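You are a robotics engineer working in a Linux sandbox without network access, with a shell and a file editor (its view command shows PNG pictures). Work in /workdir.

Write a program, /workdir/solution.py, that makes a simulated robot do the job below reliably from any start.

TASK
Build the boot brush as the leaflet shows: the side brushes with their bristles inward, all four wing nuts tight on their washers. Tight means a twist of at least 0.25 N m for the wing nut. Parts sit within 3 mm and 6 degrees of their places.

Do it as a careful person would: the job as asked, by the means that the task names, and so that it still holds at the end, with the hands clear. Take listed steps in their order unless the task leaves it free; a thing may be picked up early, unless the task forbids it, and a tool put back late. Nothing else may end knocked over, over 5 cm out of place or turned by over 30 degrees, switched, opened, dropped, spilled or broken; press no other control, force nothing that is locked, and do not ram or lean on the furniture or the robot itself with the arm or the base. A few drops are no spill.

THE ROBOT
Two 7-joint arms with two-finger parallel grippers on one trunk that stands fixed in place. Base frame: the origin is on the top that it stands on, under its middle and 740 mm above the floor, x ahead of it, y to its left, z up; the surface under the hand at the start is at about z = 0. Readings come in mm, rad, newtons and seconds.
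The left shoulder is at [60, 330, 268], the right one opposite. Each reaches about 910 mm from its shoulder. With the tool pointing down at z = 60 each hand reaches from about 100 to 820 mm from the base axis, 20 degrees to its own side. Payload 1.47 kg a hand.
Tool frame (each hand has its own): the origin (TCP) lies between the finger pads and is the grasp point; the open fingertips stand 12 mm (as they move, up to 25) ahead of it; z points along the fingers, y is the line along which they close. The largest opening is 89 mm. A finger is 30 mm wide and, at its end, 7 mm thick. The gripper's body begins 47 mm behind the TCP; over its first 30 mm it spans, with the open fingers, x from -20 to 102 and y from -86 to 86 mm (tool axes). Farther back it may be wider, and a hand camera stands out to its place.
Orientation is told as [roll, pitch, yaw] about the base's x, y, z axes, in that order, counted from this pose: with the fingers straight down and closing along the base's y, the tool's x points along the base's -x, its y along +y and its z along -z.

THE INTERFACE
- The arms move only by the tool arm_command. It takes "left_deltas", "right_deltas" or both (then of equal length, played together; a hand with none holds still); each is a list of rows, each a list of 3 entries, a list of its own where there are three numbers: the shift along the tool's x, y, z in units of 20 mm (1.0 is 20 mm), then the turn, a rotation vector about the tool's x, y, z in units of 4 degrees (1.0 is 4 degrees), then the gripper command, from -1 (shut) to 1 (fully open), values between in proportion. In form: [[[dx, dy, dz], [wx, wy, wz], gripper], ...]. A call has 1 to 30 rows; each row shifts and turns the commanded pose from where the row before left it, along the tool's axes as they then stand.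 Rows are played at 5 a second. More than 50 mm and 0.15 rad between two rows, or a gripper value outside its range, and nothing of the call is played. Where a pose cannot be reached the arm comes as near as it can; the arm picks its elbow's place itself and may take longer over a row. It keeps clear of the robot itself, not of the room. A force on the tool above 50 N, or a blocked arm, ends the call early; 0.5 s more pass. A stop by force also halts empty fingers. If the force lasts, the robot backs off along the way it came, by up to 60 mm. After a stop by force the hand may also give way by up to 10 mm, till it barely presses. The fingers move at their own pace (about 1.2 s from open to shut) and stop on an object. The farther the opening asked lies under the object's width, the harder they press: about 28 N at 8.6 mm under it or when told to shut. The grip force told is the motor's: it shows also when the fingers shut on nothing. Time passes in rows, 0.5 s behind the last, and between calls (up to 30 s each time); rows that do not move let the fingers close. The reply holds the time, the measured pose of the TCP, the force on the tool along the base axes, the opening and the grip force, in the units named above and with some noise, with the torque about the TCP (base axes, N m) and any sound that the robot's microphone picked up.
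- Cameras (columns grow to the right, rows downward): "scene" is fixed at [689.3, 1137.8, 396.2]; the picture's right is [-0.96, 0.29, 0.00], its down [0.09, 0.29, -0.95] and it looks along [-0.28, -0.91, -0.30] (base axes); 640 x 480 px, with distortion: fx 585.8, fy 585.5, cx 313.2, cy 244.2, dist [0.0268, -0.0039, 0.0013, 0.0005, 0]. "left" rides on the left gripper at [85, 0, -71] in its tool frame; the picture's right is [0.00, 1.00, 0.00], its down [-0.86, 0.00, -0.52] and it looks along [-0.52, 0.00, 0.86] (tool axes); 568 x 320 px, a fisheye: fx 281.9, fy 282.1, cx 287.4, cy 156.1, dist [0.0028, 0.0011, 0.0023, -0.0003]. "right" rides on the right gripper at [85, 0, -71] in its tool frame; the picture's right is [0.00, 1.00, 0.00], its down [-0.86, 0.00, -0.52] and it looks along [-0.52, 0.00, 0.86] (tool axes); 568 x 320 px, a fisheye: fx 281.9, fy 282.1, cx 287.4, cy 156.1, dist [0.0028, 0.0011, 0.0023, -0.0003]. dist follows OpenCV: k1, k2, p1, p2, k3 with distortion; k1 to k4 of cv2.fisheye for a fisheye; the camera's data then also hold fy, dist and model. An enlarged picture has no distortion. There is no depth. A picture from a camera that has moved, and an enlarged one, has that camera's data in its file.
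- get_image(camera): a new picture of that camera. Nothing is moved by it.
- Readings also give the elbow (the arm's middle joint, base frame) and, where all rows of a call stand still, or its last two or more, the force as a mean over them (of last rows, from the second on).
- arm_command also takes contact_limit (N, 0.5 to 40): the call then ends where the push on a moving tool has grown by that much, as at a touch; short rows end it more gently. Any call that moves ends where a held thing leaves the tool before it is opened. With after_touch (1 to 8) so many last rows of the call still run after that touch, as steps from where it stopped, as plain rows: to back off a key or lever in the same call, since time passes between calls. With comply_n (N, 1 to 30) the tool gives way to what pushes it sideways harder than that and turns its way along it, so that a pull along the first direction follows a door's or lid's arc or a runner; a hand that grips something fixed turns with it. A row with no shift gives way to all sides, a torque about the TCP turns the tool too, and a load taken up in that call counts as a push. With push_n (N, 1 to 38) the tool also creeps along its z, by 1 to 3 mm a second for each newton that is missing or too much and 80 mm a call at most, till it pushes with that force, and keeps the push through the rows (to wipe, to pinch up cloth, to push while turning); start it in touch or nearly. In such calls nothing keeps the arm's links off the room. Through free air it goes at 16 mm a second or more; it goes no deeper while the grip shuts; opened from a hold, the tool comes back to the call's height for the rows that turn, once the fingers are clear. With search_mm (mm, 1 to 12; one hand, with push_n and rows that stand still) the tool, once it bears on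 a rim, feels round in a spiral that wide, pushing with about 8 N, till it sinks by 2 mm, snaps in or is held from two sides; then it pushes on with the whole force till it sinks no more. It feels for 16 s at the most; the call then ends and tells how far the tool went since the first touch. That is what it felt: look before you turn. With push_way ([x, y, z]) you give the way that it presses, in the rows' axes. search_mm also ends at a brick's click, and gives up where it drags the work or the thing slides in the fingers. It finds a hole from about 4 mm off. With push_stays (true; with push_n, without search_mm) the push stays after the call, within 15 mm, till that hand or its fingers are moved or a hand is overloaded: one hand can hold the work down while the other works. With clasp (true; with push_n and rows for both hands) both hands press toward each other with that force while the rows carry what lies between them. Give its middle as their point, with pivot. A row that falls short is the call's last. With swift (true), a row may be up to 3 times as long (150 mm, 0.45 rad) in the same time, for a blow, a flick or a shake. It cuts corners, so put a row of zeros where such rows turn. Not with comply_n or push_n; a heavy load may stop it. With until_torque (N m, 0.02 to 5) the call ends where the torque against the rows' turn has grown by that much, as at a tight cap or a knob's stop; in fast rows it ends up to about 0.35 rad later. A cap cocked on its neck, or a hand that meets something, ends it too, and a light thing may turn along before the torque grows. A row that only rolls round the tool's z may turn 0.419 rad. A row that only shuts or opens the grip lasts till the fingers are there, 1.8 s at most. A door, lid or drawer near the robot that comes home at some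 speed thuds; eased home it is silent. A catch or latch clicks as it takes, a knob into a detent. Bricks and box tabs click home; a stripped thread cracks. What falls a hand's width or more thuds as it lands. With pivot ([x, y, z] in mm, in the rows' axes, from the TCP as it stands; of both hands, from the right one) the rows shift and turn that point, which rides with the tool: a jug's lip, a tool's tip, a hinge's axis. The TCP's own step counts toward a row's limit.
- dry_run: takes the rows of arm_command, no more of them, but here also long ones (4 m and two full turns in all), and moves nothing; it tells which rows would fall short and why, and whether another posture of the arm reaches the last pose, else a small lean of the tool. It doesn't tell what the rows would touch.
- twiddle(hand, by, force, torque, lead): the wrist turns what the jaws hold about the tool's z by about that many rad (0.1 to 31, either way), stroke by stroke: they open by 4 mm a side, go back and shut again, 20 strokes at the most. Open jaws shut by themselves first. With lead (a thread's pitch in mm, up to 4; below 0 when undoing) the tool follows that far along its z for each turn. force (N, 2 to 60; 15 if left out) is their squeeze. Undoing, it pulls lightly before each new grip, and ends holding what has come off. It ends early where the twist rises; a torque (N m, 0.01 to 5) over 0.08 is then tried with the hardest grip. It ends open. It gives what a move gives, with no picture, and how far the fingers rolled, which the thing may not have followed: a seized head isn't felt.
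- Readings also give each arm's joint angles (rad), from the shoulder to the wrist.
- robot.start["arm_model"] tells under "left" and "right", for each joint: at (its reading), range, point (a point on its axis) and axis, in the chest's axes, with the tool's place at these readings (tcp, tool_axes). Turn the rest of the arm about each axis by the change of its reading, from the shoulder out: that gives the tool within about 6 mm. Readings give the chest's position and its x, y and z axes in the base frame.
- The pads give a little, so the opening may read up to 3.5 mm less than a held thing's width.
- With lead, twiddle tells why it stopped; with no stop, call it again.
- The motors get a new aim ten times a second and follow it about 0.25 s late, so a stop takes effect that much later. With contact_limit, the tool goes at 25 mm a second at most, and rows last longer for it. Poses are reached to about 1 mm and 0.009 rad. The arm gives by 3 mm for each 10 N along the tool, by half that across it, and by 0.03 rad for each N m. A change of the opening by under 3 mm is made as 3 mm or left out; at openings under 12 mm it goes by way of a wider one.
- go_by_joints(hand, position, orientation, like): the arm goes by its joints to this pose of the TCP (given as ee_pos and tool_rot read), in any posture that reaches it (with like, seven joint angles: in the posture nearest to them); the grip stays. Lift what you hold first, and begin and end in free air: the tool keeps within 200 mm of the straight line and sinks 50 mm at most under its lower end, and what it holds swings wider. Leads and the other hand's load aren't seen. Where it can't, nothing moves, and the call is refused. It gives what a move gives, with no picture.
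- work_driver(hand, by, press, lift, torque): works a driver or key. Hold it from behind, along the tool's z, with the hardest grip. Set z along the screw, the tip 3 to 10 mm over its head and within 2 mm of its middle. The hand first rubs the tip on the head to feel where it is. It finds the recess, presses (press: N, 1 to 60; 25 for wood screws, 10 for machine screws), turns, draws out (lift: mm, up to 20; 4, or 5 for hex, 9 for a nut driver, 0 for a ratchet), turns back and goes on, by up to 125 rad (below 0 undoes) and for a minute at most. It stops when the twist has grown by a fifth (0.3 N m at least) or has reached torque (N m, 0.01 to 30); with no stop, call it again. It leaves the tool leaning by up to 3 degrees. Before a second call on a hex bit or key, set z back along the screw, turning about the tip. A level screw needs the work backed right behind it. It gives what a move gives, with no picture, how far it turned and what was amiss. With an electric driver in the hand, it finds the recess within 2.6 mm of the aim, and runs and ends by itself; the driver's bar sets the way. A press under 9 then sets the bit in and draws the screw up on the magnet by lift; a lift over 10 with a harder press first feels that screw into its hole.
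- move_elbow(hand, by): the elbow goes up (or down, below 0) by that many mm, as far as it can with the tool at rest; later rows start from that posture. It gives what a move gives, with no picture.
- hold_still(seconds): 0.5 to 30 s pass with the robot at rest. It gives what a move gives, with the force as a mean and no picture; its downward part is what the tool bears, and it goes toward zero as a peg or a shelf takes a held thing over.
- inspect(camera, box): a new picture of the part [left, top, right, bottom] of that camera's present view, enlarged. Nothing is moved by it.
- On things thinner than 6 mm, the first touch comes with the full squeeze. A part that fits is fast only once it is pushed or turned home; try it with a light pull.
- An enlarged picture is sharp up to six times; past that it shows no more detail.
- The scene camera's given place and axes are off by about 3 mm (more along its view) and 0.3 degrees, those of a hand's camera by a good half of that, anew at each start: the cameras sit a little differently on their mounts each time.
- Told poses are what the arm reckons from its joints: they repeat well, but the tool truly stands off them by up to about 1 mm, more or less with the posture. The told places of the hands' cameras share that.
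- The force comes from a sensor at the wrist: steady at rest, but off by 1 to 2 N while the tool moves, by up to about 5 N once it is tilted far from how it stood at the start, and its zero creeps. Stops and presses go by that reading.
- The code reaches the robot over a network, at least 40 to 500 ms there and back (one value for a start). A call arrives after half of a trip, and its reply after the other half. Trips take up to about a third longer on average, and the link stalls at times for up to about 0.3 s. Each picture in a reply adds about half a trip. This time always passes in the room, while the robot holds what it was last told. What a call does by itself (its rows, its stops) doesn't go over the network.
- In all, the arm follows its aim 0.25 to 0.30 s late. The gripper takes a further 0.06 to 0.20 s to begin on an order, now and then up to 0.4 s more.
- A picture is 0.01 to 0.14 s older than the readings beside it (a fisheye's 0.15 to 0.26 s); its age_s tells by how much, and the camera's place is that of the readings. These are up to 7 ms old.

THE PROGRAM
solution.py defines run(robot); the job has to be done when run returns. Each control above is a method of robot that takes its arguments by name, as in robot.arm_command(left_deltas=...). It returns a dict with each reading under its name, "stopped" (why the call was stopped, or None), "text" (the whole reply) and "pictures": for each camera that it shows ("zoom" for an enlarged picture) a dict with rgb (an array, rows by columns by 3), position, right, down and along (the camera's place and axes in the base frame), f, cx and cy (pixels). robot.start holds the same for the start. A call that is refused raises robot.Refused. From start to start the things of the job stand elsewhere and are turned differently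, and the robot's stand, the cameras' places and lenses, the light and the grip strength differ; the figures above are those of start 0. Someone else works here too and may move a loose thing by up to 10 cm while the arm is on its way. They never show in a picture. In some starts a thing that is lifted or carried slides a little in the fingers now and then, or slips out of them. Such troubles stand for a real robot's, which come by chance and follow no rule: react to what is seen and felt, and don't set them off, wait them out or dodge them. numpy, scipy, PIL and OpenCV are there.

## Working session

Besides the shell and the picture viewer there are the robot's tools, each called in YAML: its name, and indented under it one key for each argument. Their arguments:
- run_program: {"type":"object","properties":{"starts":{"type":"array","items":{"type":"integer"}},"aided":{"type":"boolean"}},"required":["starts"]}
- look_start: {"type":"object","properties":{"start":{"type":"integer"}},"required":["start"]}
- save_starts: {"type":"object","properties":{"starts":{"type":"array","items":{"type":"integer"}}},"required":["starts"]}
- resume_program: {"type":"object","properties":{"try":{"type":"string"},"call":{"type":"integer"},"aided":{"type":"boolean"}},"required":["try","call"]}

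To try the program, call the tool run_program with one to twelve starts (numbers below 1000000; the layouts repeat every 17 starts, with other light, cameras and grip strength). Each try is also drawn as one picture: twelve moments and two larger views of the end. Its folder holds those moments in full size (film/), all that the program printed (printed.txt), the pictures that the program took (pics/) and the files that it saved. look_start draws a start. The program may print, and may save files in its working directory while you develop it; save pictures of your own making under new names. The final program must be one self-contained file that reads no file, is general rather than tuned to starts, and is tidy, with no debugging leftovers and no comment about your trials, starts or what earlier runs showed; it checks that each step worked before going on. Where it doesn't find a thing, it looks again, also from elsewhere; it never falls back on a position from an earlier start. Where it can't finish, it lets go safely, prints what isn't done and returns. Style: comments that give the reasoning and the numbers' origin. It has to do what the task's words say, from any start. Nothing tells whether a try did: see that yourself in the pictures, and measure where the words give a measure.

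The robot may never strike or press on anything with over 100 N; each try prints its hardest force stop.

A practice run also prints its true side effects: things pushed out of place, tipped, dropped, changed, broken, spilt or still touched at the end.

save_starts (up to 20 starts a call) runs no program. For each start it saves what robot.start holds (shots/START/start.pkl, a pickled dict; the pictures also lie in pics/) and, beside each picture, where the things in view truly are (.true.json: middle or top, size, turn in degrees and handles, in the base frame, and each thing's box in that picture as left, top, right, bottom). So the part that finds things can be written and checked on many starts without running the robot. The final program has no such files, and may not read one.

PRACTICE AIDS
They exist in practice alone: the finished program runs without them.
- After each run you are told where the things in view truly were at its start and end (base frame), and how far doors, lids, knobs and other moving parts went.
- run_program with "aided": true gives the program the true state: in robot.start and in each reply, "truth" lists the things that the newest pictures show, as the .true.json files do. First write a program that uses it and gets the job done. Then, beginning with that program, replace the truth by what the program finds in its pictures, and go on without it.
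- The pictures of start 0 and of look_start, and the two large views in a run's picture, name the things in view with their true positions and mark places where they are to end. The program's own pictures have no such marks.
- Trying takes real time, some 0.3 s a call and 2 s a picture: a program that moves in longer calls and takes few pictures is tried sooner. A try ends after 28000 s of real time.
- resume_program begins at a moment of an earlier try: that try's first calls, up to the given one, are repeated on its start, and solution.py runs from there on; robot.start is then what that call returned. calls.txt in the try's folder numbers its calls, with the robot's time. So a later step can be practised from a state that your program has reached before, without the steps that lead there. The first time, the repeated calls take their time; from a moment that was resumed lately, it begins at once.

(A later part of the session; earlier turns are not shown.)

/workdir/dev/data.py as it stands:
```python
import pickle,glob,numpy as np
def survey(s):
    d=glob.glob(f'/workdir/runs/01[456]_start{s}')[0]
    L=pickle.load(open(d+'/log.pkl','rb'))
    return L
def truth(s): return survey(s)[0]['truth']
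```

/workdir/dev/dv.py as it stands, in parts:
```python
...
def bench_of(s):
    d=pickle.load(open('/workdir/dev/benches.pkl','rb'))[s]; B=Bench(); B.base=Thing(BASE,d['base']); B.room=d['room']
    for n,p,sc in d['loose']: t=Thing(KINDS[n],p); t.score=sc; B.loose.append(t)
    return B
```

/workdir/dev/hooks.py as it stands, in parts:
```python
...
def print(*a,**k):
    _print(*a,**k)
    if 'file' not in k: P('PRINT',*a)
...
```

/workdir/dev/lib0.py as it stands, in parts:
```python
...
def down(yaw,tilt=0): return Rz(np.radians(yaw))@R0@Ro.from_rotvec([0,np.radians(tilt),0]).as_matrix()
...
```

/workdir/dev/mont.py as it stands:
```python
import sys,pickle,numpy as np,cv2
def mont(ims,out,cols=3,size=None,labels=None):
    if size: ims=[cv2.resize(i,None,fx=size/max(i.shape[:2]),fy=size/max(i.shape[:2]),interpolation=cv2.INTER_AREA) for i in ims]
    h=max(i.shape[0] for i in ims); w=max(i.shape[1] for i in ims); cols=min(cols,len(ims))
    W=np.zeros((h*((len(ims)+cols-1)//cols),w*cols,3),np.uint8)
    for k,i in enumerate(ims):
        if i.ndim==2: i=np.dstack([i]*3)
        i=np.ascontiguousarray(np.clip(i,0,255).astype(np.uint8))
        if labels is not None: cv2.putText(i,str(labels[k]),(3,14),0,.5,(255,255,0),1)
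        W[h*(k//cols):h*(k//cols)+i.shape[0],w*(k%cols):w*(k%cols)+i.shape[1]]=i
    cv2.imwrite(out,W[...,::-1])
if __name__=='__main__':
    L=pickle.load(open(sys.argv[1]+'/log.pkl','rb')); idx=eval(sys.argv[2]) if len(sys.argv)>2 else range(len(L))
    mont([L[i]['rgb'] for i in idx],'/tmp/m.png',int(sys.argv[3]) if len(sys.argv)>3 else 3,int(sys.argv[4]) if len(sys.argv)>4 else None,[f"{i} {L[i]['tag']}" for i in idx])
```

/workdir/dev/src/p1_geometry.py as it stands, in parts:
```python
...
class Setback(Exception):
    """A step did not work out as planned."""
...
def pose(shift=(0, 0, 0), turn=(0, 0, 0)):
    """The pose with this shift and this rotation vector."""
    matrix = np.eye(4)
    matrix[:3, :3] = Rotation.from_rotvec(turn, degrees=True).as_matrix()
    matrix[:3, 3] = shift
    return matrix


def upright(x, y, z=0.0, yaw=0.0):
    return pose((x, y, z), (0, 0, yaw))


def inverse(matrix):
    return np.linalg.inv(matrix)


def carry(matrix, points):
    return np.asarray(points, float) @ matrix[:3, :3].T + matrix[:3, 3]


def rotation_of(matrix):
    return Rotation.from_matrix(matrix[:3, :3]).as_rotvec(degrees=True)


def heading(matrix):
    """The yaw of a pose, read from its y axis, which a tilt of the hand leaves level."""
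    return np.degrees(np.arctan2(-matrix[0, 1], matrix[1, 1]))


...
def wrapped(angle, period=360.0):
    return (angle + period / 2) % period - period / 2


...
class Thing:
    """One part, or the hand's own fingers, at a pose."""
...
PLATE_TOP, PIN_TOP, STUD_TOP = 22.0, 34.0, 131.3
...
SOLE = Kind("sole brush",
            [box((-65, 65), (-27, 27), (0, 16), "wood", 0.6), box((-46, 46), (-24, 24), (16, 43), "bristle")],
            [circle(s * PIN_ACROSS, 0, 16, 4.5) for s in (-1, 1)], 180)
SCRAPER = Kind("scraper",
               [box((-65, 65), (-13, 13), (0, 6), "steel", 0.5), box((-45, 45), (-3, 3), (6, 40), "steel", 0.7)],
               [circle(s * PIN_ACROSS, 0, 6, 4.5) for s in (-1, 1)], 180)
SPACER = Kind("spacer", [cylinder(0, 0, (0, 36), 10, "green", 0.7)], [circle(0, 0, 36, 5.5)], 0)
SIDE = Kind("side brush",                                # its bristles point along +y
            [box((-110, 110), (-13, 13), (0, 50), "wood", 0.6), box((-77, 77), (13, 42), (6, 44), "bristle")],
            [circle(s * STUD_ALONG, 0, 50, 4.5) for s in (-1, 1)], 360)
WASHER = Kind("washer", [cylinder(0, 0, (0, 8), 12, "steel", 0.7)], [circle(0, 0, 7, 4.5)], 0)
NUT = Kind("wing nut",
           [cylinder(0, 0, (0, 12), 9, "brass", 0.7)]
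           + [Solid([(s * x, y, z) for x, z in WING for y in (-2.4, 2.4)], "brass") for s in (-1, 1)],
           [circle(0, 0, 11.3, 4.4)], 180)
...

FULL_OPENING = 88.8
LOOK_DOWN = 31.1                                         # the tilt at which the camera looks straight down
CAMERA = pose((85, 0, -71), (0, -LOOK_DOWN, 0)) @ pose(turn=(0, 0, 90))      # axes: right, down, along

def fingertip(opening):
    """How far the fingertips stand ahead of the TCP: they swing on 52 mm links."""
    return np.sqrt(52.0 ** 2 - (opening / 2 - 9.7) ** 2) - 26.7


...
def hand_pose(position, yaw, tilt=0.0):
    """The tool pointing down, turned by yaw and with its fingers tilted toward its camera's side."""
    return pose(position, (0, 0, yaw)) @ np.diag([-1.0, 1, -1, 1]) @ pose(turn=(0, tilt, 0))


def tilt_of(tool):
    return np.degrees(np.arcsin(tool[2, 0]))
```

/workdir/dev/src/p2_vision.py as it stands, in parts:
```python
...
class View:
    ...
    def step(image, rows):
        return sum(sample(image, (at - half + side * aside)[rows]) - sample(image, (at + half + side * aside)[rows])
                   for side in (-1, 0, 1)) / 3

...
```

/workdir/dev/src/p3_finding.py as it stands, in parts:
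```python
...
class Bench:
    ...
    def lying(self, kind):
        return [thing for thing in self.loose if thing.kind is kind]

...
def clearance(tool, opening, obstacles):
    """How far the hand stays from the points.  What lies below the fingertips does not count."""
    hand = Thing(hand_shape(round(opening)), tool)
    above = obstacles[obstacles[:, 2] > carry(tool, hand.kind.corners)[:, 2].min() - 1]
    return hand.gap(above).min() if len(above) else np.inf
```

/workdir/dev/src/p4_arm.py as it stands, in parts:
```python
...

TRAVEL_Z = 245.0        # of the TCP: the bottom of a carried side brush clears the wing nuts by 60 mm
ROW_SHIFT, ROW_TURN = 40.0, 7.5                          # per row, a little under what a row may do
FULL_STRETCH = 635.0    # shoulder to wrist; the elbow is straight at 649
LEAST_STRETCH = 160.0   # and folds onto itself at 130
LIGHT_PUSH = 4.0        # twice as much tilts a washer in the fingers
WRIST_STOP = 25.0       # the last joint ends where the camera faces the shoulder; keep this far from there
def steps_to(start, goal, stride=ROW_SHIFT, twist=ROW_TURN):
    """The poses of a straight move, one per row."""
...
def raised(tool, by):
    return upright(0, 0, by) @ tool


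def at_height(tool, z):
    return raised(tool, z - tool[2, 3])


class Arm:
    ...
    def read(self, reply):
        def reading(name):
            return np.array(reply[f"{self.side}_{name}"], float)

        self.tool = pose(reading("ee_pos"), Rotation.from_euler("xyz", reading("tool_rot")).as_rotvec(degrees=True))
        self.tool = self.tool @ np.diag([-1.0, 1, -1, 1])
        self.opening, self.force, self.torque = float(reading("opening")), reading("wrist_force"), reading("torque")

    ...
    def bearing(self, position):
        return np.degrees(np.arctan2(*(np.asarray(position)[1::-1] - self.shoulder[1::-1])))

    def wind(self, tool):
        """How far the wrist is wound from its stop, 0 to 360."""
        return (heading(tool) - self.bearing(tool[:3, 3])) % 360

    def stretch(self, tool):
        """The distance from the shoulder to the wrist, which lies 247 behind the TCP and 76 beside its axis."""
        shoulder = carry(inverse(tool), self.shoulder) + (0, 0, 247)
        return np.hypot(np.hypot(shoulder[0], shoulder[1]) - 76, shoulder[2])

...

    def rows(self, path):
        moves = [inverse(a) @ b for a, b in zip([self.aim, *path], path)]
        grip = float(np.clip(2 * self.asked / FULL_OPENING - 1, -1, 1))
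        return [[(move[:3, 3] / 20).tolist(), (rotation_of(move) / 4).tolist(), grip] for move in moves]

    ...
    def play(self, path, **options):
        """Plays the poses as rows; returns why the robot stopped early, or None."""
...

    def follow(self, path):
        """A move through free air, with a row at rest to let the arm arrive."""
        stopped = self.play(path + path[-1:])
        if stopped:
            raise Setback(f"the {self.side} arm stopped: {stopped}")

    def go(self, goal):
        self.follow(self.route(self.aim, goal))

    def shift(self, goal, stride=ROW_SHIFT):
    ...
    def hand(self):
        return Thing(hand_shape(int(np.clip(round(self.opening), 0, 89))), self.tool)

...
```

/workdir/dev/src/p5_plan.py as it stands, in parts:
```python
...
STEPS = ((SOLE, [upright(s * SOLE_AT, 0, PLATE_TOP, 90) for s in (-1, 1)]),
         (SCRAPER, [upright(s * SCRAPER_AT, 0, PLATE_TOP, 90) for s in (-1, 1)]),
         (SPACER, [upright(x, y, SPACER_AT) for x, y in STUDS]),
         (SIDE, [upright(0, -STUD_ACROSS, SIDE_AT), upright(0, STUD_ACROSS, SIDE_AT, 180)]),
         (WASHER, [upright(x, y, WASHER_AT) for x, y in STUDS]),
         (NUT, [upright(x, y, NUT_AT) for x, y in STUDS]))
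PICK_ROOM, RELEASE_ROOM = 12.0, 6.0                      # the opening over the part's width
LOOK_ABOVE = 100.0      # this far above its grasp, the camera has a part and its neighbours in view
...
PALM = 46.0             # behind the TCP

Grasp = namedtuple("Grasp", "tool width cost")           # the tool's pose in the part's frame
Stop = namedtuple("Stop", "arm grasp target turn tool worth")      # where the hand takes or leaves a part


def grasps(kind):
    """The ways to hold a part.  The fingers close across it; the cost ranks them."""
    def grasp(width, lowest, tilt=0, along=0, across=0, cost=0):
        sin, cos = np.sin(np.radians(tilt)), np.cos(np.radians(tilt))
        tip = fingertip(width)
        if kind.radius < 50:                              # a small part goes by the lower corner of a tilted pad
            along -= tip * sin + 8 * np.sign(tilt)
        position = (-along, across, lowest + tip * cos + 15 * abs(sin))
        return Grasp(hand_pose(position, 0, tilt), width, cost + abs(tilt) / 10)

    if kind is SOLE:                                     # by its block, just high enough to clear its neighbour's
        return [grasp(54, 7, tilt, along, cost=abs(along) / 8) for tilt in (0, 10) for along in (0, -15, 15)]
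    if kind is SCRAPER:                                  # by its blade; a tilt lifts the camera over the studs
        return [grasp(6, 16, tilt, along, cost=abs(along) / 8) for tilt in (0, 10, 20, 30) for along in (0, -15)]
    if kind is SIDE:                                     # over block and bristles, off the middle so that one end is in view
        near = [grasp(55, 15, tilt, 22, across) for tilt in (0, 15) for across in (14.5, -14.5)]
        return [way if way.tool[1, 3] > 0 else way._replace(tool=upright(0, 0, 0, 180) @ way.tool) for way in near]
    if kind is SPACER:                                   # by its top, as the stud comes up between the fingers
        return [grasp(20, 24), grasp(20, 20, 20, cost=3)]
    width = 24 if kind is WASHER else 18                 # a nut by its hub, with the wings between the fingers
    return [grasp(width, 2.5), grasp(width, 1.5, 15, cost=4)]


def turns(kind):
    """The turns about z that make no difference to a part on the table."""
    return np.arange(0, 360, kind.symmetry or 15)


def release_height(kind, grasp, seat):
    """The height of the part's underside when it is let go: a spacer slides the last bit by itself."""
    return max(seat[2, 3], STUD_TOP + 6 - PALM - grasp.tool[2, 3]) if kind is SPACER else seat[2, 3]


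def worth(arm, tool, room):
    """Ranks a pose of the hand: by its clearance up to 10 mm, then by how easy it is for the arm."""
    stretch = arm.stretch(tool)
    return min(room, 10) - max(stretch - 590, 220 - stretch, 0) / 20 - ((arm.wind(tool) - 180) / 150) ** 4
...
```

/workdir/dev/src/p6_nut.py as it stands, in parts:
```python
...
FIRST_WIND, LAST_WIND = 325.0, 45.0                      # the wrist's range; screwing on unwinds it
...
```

```bash
cd /workdir; for s in 22 25 26; do echo == $s; grep -n -B2 -A4 "left the tool" runs/023_start$s/trace.txt | grep -v hold | cut -c1-230 | head -12; done; grep -h "=====" runs/023_start22/trace.txt | cut -c1-200; grep -h "taken" runs/023_start22/trace.txt | cut -c1-200 | head -12
```

```text
== 22
9-[63 98s]   fit in_hand #17 sole brush [-0.05  0.13 -0.18] [-0.2  -0.05 -0.1 ] 1.00 [0.88 0.83]
10-[64 100s]   taken [ 0.59  0.13 29.9 ] at [499.1 422.1  90. ] e [ 0.04 -0.48 -0.66] [0.11 0.06 0.15] F [ 0.  -0.1 -1.2] T [ 0.01 -0.01 -0.01] op 54.0
11:[65 102s]    stop: stopped in row 5 (left hand): the held thing left the tool; the comman ['heard: thud']
12:[65 102s] PRINT Trying again: the left arm stopped: stopped in row 5 (left hand): the held thing left the tool; the commanded pose is now the measured one.
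13-[67 106s]    stop: stopped in row 7 (left hand): the force on the tool changed by as much []
14-[67 106s]   sink [55  4] True at [498.5 422.3  67.6] e [-0.  0.  0.] [ 0. -0.  0.] F [ 0.  -0.7  0.9] T [ 0.03 -0.03 -0.01] op 0.0
15-[68 107s]    stop: stopped in row 3 (left hand): the force on the tool changed by as much []
16-[68 107s]   sink [8 3 1] True at [498.7 422.5  67.6] e [-0.  0. -0.] [-0. -0. -0.] F [-0.2 -0.2  0.7] T [ 0.04 -0.05  0.  ] op 0.0
== 25
15-[75 116s]   sink [75.  4.] False at [502.1 422.8  29.4] e [ 0.82 -0.93  0.34] [0.28 0.   0.13] F [0.4 0.1 0. ] T [-0.02  0.06  0.  ] op 66.1
16-[77 118s]   fit in_hand #19 sole brush [-0.06 -0.24  1.45] [-0.04 -0.28  0.16] 1.00 [0.89 0.95]
17:[78 119s]    stop: stopped in row 5 (left hand): the held thing left the tool; the comman []
18:[78 119s] PRINT Trying again: the left arm stopped: stopped in row 5 (left hand): the held thing left the tool; the commanded pose is now the measured one.
19-[80 124s]    stop: stopped in row 7 (left hand): the force on the tool changed by as much []
20-[80 124s]   sink [55  4] True at [502.9 422.6  67.4] e [0. 0. 0.] [0. 0. 0.] F [0.6 0.5 0.2] T [-0.07  0.06  0.  ] op 0.0
21-[81 125s]    stop: stopped in row 3 (left hand): the force on the tool changed by as much []
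22-[81 125s]   sink [8 3 1] True at [502.8 422.7  67.4] e [0. 0. 0.] [0. 0. 0.] F [0.4 0.1 0.1] T [-0.03  0.06  0.  ] op 0.0
== 26
8-[63 112s]   sink [75.  4.] False at [507.2 414.4  29. ] e [ 0.51 -0.55  0.6 ] [ 0.   -0.    0.36] F [ 0.2  0.4 -0.2] T [-0.05  0.03  0.01] op 66.1
9-[65 114s]   fit in_hand #17 sole brush [ 0.09 -0.14  0.2 ] [0.01 0.25 0.09] 1.00 [0.86 0.92]
10:[66 116s]    stop: stopped in row 5 (left hand): the held thing left the tool; the comman []
11:[66 116s] PRINT Trying again: the left arm stopped: stopped in row 5 (left hand): the held thing left the tool; the commanded pose is now the measured one.
12-[68 122s]    stop: stopped in row 7 (left hand): the force on the tool changed by as much []
13-[68 122s]   sink [55  4] True at [507.2 414.6  66.9] e [-0. -0.  0.] [0. 0. 0.] F [0.2 0.1 0.2] T [ 0.03 -0.01  0.  ] op 0.0
14-[69 123s]    stop: stopped in row 3 (left hand): the force on the tool changed by as much []
15-[69 123s]   sink [8 3 1] True at [507.1 414.5  66.9] e [-0. -0.  0.] [0. 0. 0.] F [0.2 0.  0. ] T [ 0.02 -0.01  0.  ] op 0.0
[57 86s] ===== sole brush left pick [500. 421.  29.] wind 124 tilt -0 worth 10.0 g [ 0.    0.   29.34] seat [36.  0.] wind 139 worth 10.0
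[78 120s] ===== sole brush right pick [204. 142.  29.] wind 58 tilt -0 worth 9.0 g [ 0.    0.   29.34] seat [-36.   0.] wind 248 worth 10.0
[111 171s] ===== sole brush left pick [505. 421.  29.] wind 297 tilt 0 worth 7.0 g [ 0.    0.   29.34] seat [36.  0.] wind 139 worth 1.5
[142 216s] ===== scraper left pick [571. 449.  43.] wind 127 tilt 10 worth 10.0 g [ 0.    0.   43.09] seat [100.   0.] wind 132 worth 10.0
[172 260s] ===== scraper right pick [190.  67.  43.] wind 241 tilt 10 worth 10.0 g [ 0.    0.   43.09] seat [-100.    0.] wind 246 worth 10.0
[203 303s] ===== spacer right pick [310.  78.  49.] wind 188 tilt -0 worth 10.0 g [ 0.   0.  49.3] seat [-95. -92.] wind 165 worth 2.7
[233 350s] ===== spacer left pick [594. 326.  49.] wind 182 tilt 0 worth 10.0 g [ 0.   0.  49.3] seat [ 95. -92.] wind 141 worth 2.7
[261 389s] ===== spacer left pick [633. 365.  49.] wind 180 tilt -0 worth 10.0 g [ 0.   0.  49.3] seat [95. 92.] wind 211 worth 2.7
[291 433s] ===== spacer right pick [502.  54.  49.] wind 185 tilt -0 worth 10.0 g [ 0.   0.  49.3] seat [-95.  92.] wind 148 worth 2.7
[321 476s] ===== side brush right pick [335. -53.  37.] wind 186 tilt 0 worth 10.0 g [22.   14.5  37.16] seat [  0. -92.] wind 166 worth 9.9
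[351 523s] ===== side brush left pick [708. 287.  37.] wind 42 tilt 0 worth 9.3 g [-22.    14.5   37.16] seat [ 0. 92.] wind 221 worth 10.0
[382 572s] ===== washer left pick [611. 511.  28.] wind 177 tilt -0 worth 10.0 g [ 0.    0.   27.75] seat [95. 92.] wind 196 worth 10.0
[413 614s] ===== washer left pick [117.  39.  28.] wind 184 tilt 0 worth 10.0 g [ 0.    0.   27.75] seat [-95. -92.] wind 179 worth 10.0
[447 661s] ===== washer right pick [ 97. 126.  28.] wind 155 tilt 0 worth 10.0 g [ 0.    0.   27.75] seat [-95.  92.] wind 163 worth 10.0
[469 700s] ===== washer left pick [570. 559.  28.] wind 186 tilt -0 worth 10.0 g [ 0.    0.   27.75] seat [ 95. -92.] wind 156 worth 10.0
[503 744s] ===== washer right pick [ 98. 128.  28.] wind 245 tilt 0 worth 8.0 g [ 0.    0.   27.75] seat [-95.  92.] wind 163 worth 10.0
[529 781s] ===== washer right pick [ 98. 128.  28.] wind 65 tilt 0 worth 5.7 g [ 0.    0.   27.75] seat [-95.  92.] wind 163 worth 10.0
[560 830s] ===== wing nut left pick [703. 415.  28.] wind 240 tilt -0 worth 10.0 g [ 0.   0.  27.8] seat [ 95. -92.] wind 325 worth 7.0
[654 991s] ===== wing nut left pick [159. -33.  28.] wind 145 tilt 0 worth 10.0 g [ 0.   0.  27.8] seat [-95. -92.] wind 325 worth 6.2
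[758 1170s] ===== wing nut left pick [683. 495.  28.] wind 185 tilt -0 worth 10.0 g [ 0.   0.  27.8] seat [95. 92.] wind 325 worth 6.0
[860 1352s] ===== wing nut right pick [200. -74.  28.] wind 169 tilt -0 worth 9.8 g [ 0.   0.  27.8] seat [-95.  92.] wind 325 worth 7.0
[64 100s]   taken [ 0.59  0.13 29.9 ] at [499.1 422.1  90. ] e [ 0.04 -0.48 -0.66] [0.11 0.06 0.15] F [ 0.  -0.1 -1.2] T [ 0.01 -0.01 -0.01] op 54.0
[87 136s]   taken [ 0.45  0.39 29.5 ] at [203.1 141.4  89.7] e [-0.32  0.45  0.11] [-0.13 -0.09  0.03] F [ 0.  -0.4 -1.2] T [0.06 0.   0.  ] op 54.0
[120 187s]   taken [ 0.22  0.2  29.4 ] at [504.5 420.7  89.3] e [-0.   -1.52  0.58] [-0.16 -0.35  0.25] F [ 0.   0.1 -1.2] T [-0.01 -0.03 -0.01] op 54.0
[151 232s]   taken [-8.19  0.19 42.63] at [569.5 449.5 103.8] e [ 0.03  0.94 -0.51] [-0.08 -0.21  0.47] F [-0.1  0.4 -1. ] T [-0.05 -0.04 -0.01] op 5.9
[181 277s]   taken [-6.89  0.14 42.55] at [190.6  66.1 103.4] e [-0.56 -1.58 -0.28] [-0.13  0.2  -0.41] F [ 1.  -0.6 -1.1] T [0.08 0.15 0.01] op 5.9
[211 319s]   taken [ 0.03  0.35 48.9 ] at [310.1  78.  109.9] e [-0.92  0.6  -0.25] [ 0.19 -0.   -0.2 ] F [ 0.8 -0.2 -0.1] T [ 0.02  0.12 -0.01] op 19.3
[241 363s]   taken [ 0.15  0.39 49.6 ] at [593.5 325.8 109.7] e [-0.32  1.16 -0.19] [ 0.08 -0.19  0.09] F [0. 0. 0.] T [ 0.   -0.04  0.01] op 20.0
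[270 404s]   taken [-0.54  0.4  49.  ] at [633.6 364.  109.2] e [0.28 1.47 0.6 ] [0.16 0.02 0.04] F [-0.3 -0.1  0.2] T [ 0.02 -0.08  0.  ] op 20.0
[300 449s]   taken [-0.38  0.39 49.6 ] at [501.9  54.  109.7] e [-0.81 -0.06  0.09] [ 0.11 -0.08 -0.25] F [ 0.4 -0.3 -0.6] T [0.04 0.06 0.  ] op 18.7
[329 491s]   taken [-22.17  15.02  36.89] at [335.5 -54.3  97.3] e [-1.23  0.18  0.39] [ 0.39  0.11 -0.24] F [ 0.9 -0.4 -2.4] T [0.11 0.11 0.  ] op 54.7
[360 541s]   taken [-21.63 -14.25  37.18] at [708.3 287.5  96.6] e [ 0.53 -0.27  3.09] [-0.4  -0.03  0.  ] F [-0.2  0.1 -2.1] T [-0.05 -0.03 -0.01] op 54.7
[391 588s]   taken [-0.05  0.14 28.  ] at [610.3 509.5  87.6] e [-0.26  1.18 -0.41] [ 0.05 -0.16  0.03] F [-0.5 -0.1  0.1] T [ 0.01 -0.11 -0.01] op 23.6
```

```bash
cd /workdir; cp -r dev/src dev/src_v1; python3 - <<'E'
import re
p='dev/src/p4_arm.py'; s=open(p).read()
s=s.replace('''TRAVEL_Z = 245.0        # of the TCP: the bottom of a carried side brush clears the wing nuts by 60 mm
ROW_SHIFT, ROW_TURN = 40.0, 7.5                          # per row, a little under what a row may do
FULL_STRETCH = 635.0    # shoulder to wrist; the elbow is straight at 649
LEAST_STRETCH = 160.0   # and folds onto itself at 130
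''','''TRAVEL_Z = 245.0        # of the TCP: the bottom of a carried side brush clears the studs by 75 mm
GUARD_Z = 190.0         # below this the hand or its load could meet a stud, so it feels its way down
LANE = 360.0            # this far from its shoulder the hand can turn freely, clear of the robot and the leaflet
ROW_SHIFT, ROW_TURN = 40.0, 7.5                          # per row, a little under what a row may do
WRIST = 247.0, 76.0     # the wrist lies this far behind the TCP, and beside the tool's axis
FULL_STRETCH = 635.0    # shoulder to wrist; the elbow is straight at 649
LEAST_RADIUS = 175.0    # nearer than this to the shoulder, the top of the hand meets the folded arm
''')
a=s.index('    def stretch(self, tool):'); b=s.index('    def rows(self, path):')
s=s[:a]+'''    def radius(self, position):
        return np.linalg.norm(position[:2] - self.shoulder[:2])

    def stretch(self, tool):
        """The distance from the shoulder to the wrist."""
        shoulder = carry(inverse(tool), self.shoulder)
        return np.hypot(np.hypot(shoulder[0], shoulder[1]) - WRIST[1], shoulder[2] + WRIST[0])

    def spread(self, tool):
        """The level distance from the shoulder to the top of the hand."""
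        return self.radius(carry(tool, (0, 0, -WRIST[0])))

    def suits(self, tool):
        return (WRIST_STOP <= self.wind(tool) <= 360 - WRIST_STOP
                and self.spread(tool) > LEAST_RADIUS and self.stretch(tool) < FULL_STRETCH)

    def at_radius(self, tool, radius):
        """The pose, moved level toward the shoulder or away from it."""
        outward = tool[:2, 3] - self.shoulder[:2]
        return upright(*outward * (radius / np.linalg.norm(outward) - 1)) @ tool

    def drawn_in(self, tool):
        """The pose, moved toward the shoulder until it is in reach."""
        while self.stretch(tool) >= FULL_STRETCH and self.radius(tool[:3, 3]) > LANE:
            tool = self.at_radius(tool, self.radius(tool[:3, 3]) - 4)
        return tool

    def in_lane(self, bearing, z, wind, lean=(0, 0, 0)):
        """The hand's pose in the lane round the shoulder; lean is its rotation from pointing straight down."""
        position = carry(upright(*self.shoulder[:2], z, bearing), (LANE, 0, 0))
        return pose(position, (0, 0, bearing + wind)) @ pose(turn=lean) @ DOWN

    def swing(self, start, goal):
        """The poses of a move along the lane, in which the wrist turns the way round that avoids its stop."""
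        first, last = (np.array([self.bearing(end[:3, 3]), end[2, 3], self.wind(end),
                                 *rotation_of(upright(0, 0, 0, -heading(end)) @ end @ DOWN)]) for end in (start, goal))
        change = last - first
        change[0] = wrapped(change[0])
        distance = np.hypot(np.radians(change[0]) * LANE, change[1])
        angle = np.hypot(change[0] + change[2], np.linalg.norm(change[3:]))
        count = int(max(1, np.ceil(distance / ROW_SHIFT), np.ceil(angle / ROW_TURN)))
        return [self.in_lane(*step[:3], step[3:]) for step in np.linspace(first, first + change, count + 1)[1:]]

    def route(self, start, goal):
        """Up to the travel height, into the lane, along it, out of it, and down."""
        leave, arrive = (self.drawn_in(at_height(end, max(TRAVEL_Z, end[2, 3]))) for end in (start, goal))
        joined, left = self.at_radius(leave, LANE), self.at_radius(arrive, LANE)
        return (steps_to(start, leave) + steps_to(leave, joined) + self.swing(joined, left)
                + steps_to(left, arrive) + steps_to(arrive, goal))

'''+s[b:]
s=s.replace('''    def follow(self, path):
        """A move through free air, with a row at rest to let the arm arrive."""
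        stopped = self.play(path + path[-1:])
        if stopped:
            raise Setback(f"the {self.side} arm stopped: {stopped}")

    def go(self, goal):
        self.follow(self.route(self.aim, goal))
''','''    def follow(self, path, **options):
        """A move through free air, with a row at rest to let the arm arrive."""
        stopped = self.play(path + path[-1:], **options)
        if stopped:
            raise Setback(f"the arm {stopped}")

    def go(self, goal):
        path = self.route(self.aim, goal)
        last_high = max(index for index, step in enumerate(path) if step[2, 3] > GUARD_Z)
        self.follow(path[:last_high + 1])
        if last_high + 1 < len(path):
            self.follow(steps_to(self.aim, goal, 10), contact_limit=5)

    def park(self):
        """Goes high up and to the arm's own side."""
        self.go(self.in_lane(40 if self.side == "left" else -40, 350, 180))
''')
s=s.replace('''        self.tool = self.tool @ np.diag([-1.0, 1, -1, 1])''','''        self.tool = self.tool @ DOWN''')
open(p,'w').write(s)

p='dev/src/p1_geometry.py'; s=open(p).read()
s=s.replace('''FULL_OPENING = 88.8
''','''FULL_OPENING = 88.8
DOWN = np.diag([-1.0, 1, -1, 1])                         # the pose from which the robot counts roll, pitch and yaw
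''').replace("@ np.diag([-1.0, 1, -1, 1]) @ pose(turn=(0, tilt, 0))","@ DOWN @ pose(turn=(0, tilt, 0))")
open(p,'w').write(s)

p='dev/src/p5_plan.py'; s=open(p).read()
a=s.index('Grasp = namedtuple')
s=s[:a]+'''Grasp = namedtuple("Grasp", "tool width cost")           # the tool's pose in the part's frame
Stop = namedtuple("Stop", "grasp target turn tool worth")           # where the hand takes or leaves a part


def grasps(kind):
    """The ways to hold a part.  The fingers close across it; the cost ranks them.

    A tilt of the hand reaches farther out or nearer to the robot, or lifts the camera over the studs.
    """
    def grasp(width, lowest, tilt=0, along=0, across=0, cost=0):
        """lowest: the height of the fingertips' lower corner; along: their shift toward the camera's side."""
        sin, cos = np.sin(np.radians(tilt)), np.cos(np.radians(tilt))
        position = np.array([-along, across, lowest + 15 * abs(sin)]) + fingertip(width) * np.array([sin, 0, cos])
        return Grasp(hand_pose(position, 0, tilt), width, cost + abs(tilt) / 8)

    if kind is SOLE:                                     # by its tufts, with the fingertips above the plate's edge
        return [grasp(48, 24, tilt, along, cost=abs(along) / 8) for tilt in (0, 15, -15) for along in (0, -15, 15)]
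    if kind is SCRAPER:                                  # by its blade
        return [grasp(6, lowest, tilt, along, cost=abs(along) / 8 + lowest / 10)
                for lowest in (16, 24) for tilt in (0, 12, 25, -12) for along in (0, -20, 25)]
    if kind is SIDE:                                     # over block and bristles, off the middle so that one end is in view
        near = [grasp(55, lowest, tilt, 25, across, cost=lowest / 10)
                for lowest in (15, 25) for tilt in (0, 15, -15) for across in (14.5, -14.5)]
        return [way if way.tool[1, 3] > 0 else way._replace(tool=upright(0, 0, 0, 180) @ way.tool) for way in near]
    if kind is SPACER:                                   # by its top, as the stud comes up between the fingers
        return [grasp(20, 24)] + [grasp(20, 20, tilt, cost=2) for tilt in (15, -15)]
    # A nut goes by its hub, with the wings between the fingers.  Tilted pads reach down to so low a part by one corner.
    width = 24 if kind is WASHER else 18
    return [grasp(width, 2.5)] + [grasp(width, 1.5, tilt, 9 * np.sign(tilt), cost=2) for tilt in (15, -15, -25)]


def turns(kind):
    """The turns about z that make no difference to a part on the table."""
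    return np.arange(0, 360, kind.symmetry or 15)


def release_height(kind, grasp, seat):
    """The height of the part's underside when it is let go: a spacer slides the last bit by itself."""
    palm = carry(grasp.tool, [(x, 0, -PALM) for x in (-22, 22)])[:, 2].min()
    return max(seat[2, 3], STUD_TOP + 6 - palm) if kind is SPACER else seat[2, 3]


def worth(arm, tool, room):
    """Ranks a pose of the hand: by its clearance up to 10 mm, then by how easy it is for the arm."""
    strain = max(arm.stretch(tool) - 590, 0) / 20 + max(240 - arm.spread(tool), 0) / 8
    return min(room, 10) - strain - ((arm.wind(tool) - 180) / 150) ** 4


def picks(bench, arm, kind, ways):
    """Every way in which the hand could take one of the loose parts."""
    for thing in bench.lying(kind):
        obstacles = bench.obstacles(thing.middle, but=thing)
        for grasp, turn in itertools.product(ways, turns(kind)):
            tool = thing.pose @ upright(0, 0, 0, turn) @ grasp.tool
            if arm.suits(tool) and arm.suits(raised(tool, LOOK_ABOVE)):
                room = clearance(tool, grasp.width + PICK_ROOM, obstacles)
                if room > 1:
                    yield Stop(grasp, thing, turn, tool, worth(arm, tool, room) + 5 * thing.score)


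def places(bench, arm, kind, ways, seats):
    """Every way in which the hand could put a part on one of the free seats."""
    for seat in seats:
        where = bench.base.pose @ seat
        obstacles = bench.obstacles(where[:3, 3])
        wound = arm.bearing(where[:3, 3]) + FIRST_WIND - heading(where)
        for grasp in ways:
            for turn in [wound] if kind is NUT and not tilt_of(grasp.tool) else turns(WASHER if kind is NUT else kind):
                tool = at_height(where, release_height(kind, grasp, seat)) @ upright(0, 0, 0, turn) @ grasp.tool
                if arm.suits(tool) and arm.suits(at_height(tool, TRAVEL_Z)):
                    room = clearance(tool, grasp.width + RELEASE_ROOM, obstacles)
                    if room > 0:
                        yield Stop(grasp, seat, turn, tool, worth(arm, tool, room))


def best_pair(starts, ends):
    """The best pick and place with the same grasp, or None."""
    pairs = []
    for grasp in {id(pick.grasp): pick.grasp for pick in starts}.values():
        pick, place = (max((stop for stop in stops if stop.grasp is grasp), key=lambda stop: stop.worth, default=None)
                       for stops in (starts, ends))
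        if place:
            pairs.append((pick, place))
    return max(pairs, key=lambda pair: pair[0].worth + pair[1].worth - pair[0].grasp.cost, default=None)


'''
open(p,'w').write(s)
E
cat > dev/tplan.py <<'E'
exec(open('/workdir/dev/dv.py').read())
import time
class FA(Arm):
    def __init__(s): s.side='left'; s.shoulder=np.array([60,330,268.])
arm=FA()
for s in eval(sys.argv[1]):
    B=bench_of(s); out=[]; t0=time.time()
    for kind,seats in STEPS:
        seats=list(seats)
        while seats and B.lying(kind):
            ways=grasps(kind); pr=best_pair(list(picks(B,arm,kind,ways)),list(places(B,arm,kind,ways,seats)))
            if not pr:
                out.append(f'!!{kind.name} {[t.pose[:2,3].round() for t in B.lying(kind)]}'); B.loose=[t for t in B.loose if t.kind is not kind]; break
            p,q=pr; B.loose.remove(p.target); B.built.append(Thing(kind,q.target)); seats=[x for x in seats if x is not q.target]
            w=p.worth-5*p.target.score
            if abs(tilt_of(p.tool))>1 or w<7 or q.worth<6 and kind not in(SPACER,NUT) or kind in (SOLE,SCRAPER): out.append(f'{kind.name[:3]} r{arm.radius(p.tool[:3,3]):.0f} t{tilt_of(p.tool):.0f} x{p.grasp.tool[0,3]:.0f} z{p.grasp.tool[2,3]:.0f} w{arm.wind(p.tool):.0f}/{arm.wind(q.tool):.0f} {w:.0f}/{q.worth:.0f}')
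    print(s,f'{time.time()-t0:.0f}s',' | '.join(out),flush=True)
E
(python3 dev/tplan.py 'range(9)' > /tmp/a.txt & python3 dev/tplan.py 'range(9,17)' > /tmp/b.txt; wait); cat /tmp/a.txt /tmp/b.txt
```

```text
0 5s sol r290 t-0 x0 z47 w191/157 10/10 | sol r484 t-0 x0 z47 w126/147 10/7 | scr r521 t12 x5 z43 w124/167 10/10 | scr r217 t12 x5 z43 w31/139 9/10 | was r175 t-15 x2 z30 w182/176 10/10
1 4s sol r293 t-0 x0 z47 w190/156 10/10 | sol r425 t-0 x0 z47 w125/146 10/7 | scr r287 t12 x5 z43 w195/167 10/10 | scr r515 t12 x5 z43 w120/139 10/10
2 5s sol r285 t0 x0 z47 w177/146 10/10 | sol r457 t-0 x0 z47 w126/137 10/7 | scr r527 t12 x5 z43 w122/129 10/10 | scr r248 t-0 x20 z41 w208/155 10/10 | spa r477 t-15 x-7 z48 w221/147 10/4 | was r178 t-15 x2 z30 w181/161 10/10 | win r373 t-15 x2 z30 w128/145 10/8
3 4s sol r285 t-0 x0 z47 w179/157 10/10 | sol r448 t0 x0 z47 w119/147 10/7 | scr r304 t12 x5 z43 w202/167 10/10 | scr r496 t12 x5 z43 w125/139 10/10 | was r159 t-25 x-2 z31 w187/176 10/10
4 4s sol r278 t-0 x0 z47 w185/159 10/10 | sol r423 t0 x0 z47 w142/148 10/7 | scr r519 t12 x5 z43 w123/170 10/10 | scr r287 t12 x5 z43 w203/140 10/10 | spa r543 t-15 x-7 z48 w187/166 10/4 | was r134 t-25 x-2 z31 w175/180 10/10 | win r421 t-15 x2 z30 w100/165 10/8
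5 3s sol r448 t-0 x0 z47 w124/149 10/10 | sol r238 t-0 x0 z47 w184/139 10/7 | scr r289 t12 x5 z43 w197/132 10/10 | scr r520 t12 x5 z43 w127/159 10/10 | spa r525 t-15 x-7 z48 w234/151 10/4 | was r205 t-15 x2 z30 w185/165 10/10 | win r648 t15 x-2 z30 w188/60 10/8
6 4s sol r281 t-0 x0 z47 w191/159 10/10 | sol r451 t-0 x0 z47 w120/147 10/7 | scr r503 t12 x5 z43 w115/139 10/10 | scr r239 t-0 x20 z41 w206/170 10/10 | spa r408 t-15 x-7 z48 w183/165 10/4 | was r207 t-15 x2 z30 w184/180 10/10 | win r359 t-15 x2 z30 w134/165 10/8
7 4s sol r257 t-0 x0 z47 w195/155 10/10 | sol r462 t-0 x0 z47 w116/144 10/7 | scr r502 t12 x5 z43 w123/166 10/10 | scr r250 t0 x20 z41 w203/135 10/10 | was r362 t-15 x2 z30 w174/174 10/10 | win r682 t15 x-2 z30 w203/70 10/7
8 4s sol r276 t-0 x0 z47 w178/157 10/10 | sol r452 t-0 x0 z47 w130/147 10/7 | scr r300 t12 x5 z43 w201/168 10/10 | scr r525 t12 x5 z43 w114/138 10/10 | spa r398 t-15 x-7 z48 w187/163 10/4 | was r167 t-25 x-2 z31 w180/178 10/10 | win r648 t15 x-2 z30 w227/73 10/8
9 5s sol r453 t-0 x0 z47 w131/157 10/10 | sol r189 t-15 x-6 z50 w182/147 3/7 | scr r530 t12 x5 z43 w127/168 10/10 | scr r249 t0 x-25 z41 w199/141 10/10 | was r170 t-25 x-2 z31 w178/176 10/10 | win r354 t-15 x2 z30 w145/161 10/8
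10 5s sol r279 t-0 x0 z47 w183/163 10/10 | sol r471 t-0 x0 z47 w131/152 10/7 | scr r528 t12 x5 z43 w122/175 10/10 | scr r245 t12 x5 z43 w27/143 9/10 | spa r399 t0 x0 z49 w145/224 4/3 | was r180 t-15 x2 z30 w173/187 10/10 | win r374 t15 x-2 z30 w118/175 10/8 | win r388 t-15 x2 z30 w114/171 10/8
11 4s sol r462 t-0 x0 z47 w118/155 10/10 | sol r231 t-0 x0 z47 w192/144 9/7 | scr r511 t12 x5 z43 w114/165 10/10 | scr r267 t0 x-25 z41 w200/139 10/10 | spa r414 t-15 x-7 z48 w176/159 10/4 | was r129 t-25 x-2 z31 w181/173 9/10 | win r704 t-15 x2 z30 w67/158 9/8
12 4s sol r456 t-0 x0 z47 w129/150 10/10 | sol r219 t-15 x-6 z50 w182/140 10/7 | scr r537 t12 x5 z43 w121/160 10/10 | scr r291 t12 x5 z43 w198/132 10/10 | spa r349 t-15 x-7 z48 w185/152 10/4 | was r167 t-25 x-2 z31 w176/166 10/10 | win r608 t-15 x2 z30 w216/150 10/8
13 4s sol r462 t-0 x0 z47 w133/154 10/10 | sol r296 t-0 x0 z47 w185/144 10/7 | scr r514 t12 x5 z43 w115/136 10/10 | scr r263 t0 x20 z41 w199/165 10/10 | spa r401 t-15 x-7 z48 w181/159 10/4 | was r169 t-25 x-2 z31 w178/173 10/10 | win r352 t-15 x2 z30 w125/158 10/8
14 5s sol r423 t0 x0 z47 w116/152 10/10 | sol r223 t-15 x-6 z50 w175/142 10/7 | scr r261 t0 x20 z41 w205/162 10/10 | scr r516 t12 x5 z43 w126/134 10/10 | spa r330 t-15 x-7 z48 w174/156 10/4 | was r206 t-15 x2 z30 w186/170 10/10 | win r675 t15 x-2 z30 w207/66 10/7
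15 5s sol r243 t-0 x0 z47 w191/156 10/10 | sol r431 t0 x0 z47 w117/146 10/7 | scr r292 t12 x5 z43 w198/167 10/10 | scr r526 t12 x5 z43 w115/138 10/10 | spa r403 t-15 x-7 z48 w175/161 10/4 | was r164 t-25 x-2 z31 w181/176 10/10 | win r392 t-0 x0 z28 w123/325 5/6 | win r428 t-15 x2 z30 w125/160 10/8
16 4s sol r449 t-0 x0 z47 w130/156 10/10 | sol r215 t-15 x-6 z50 w179/147 10/7 | scr r497 t12 x5 z43 w111/167 10/10 | scr r283 t12 x5 z43 w208/139 10/10 | was r203 t-15 x2 z30 w175/176 10/10
```

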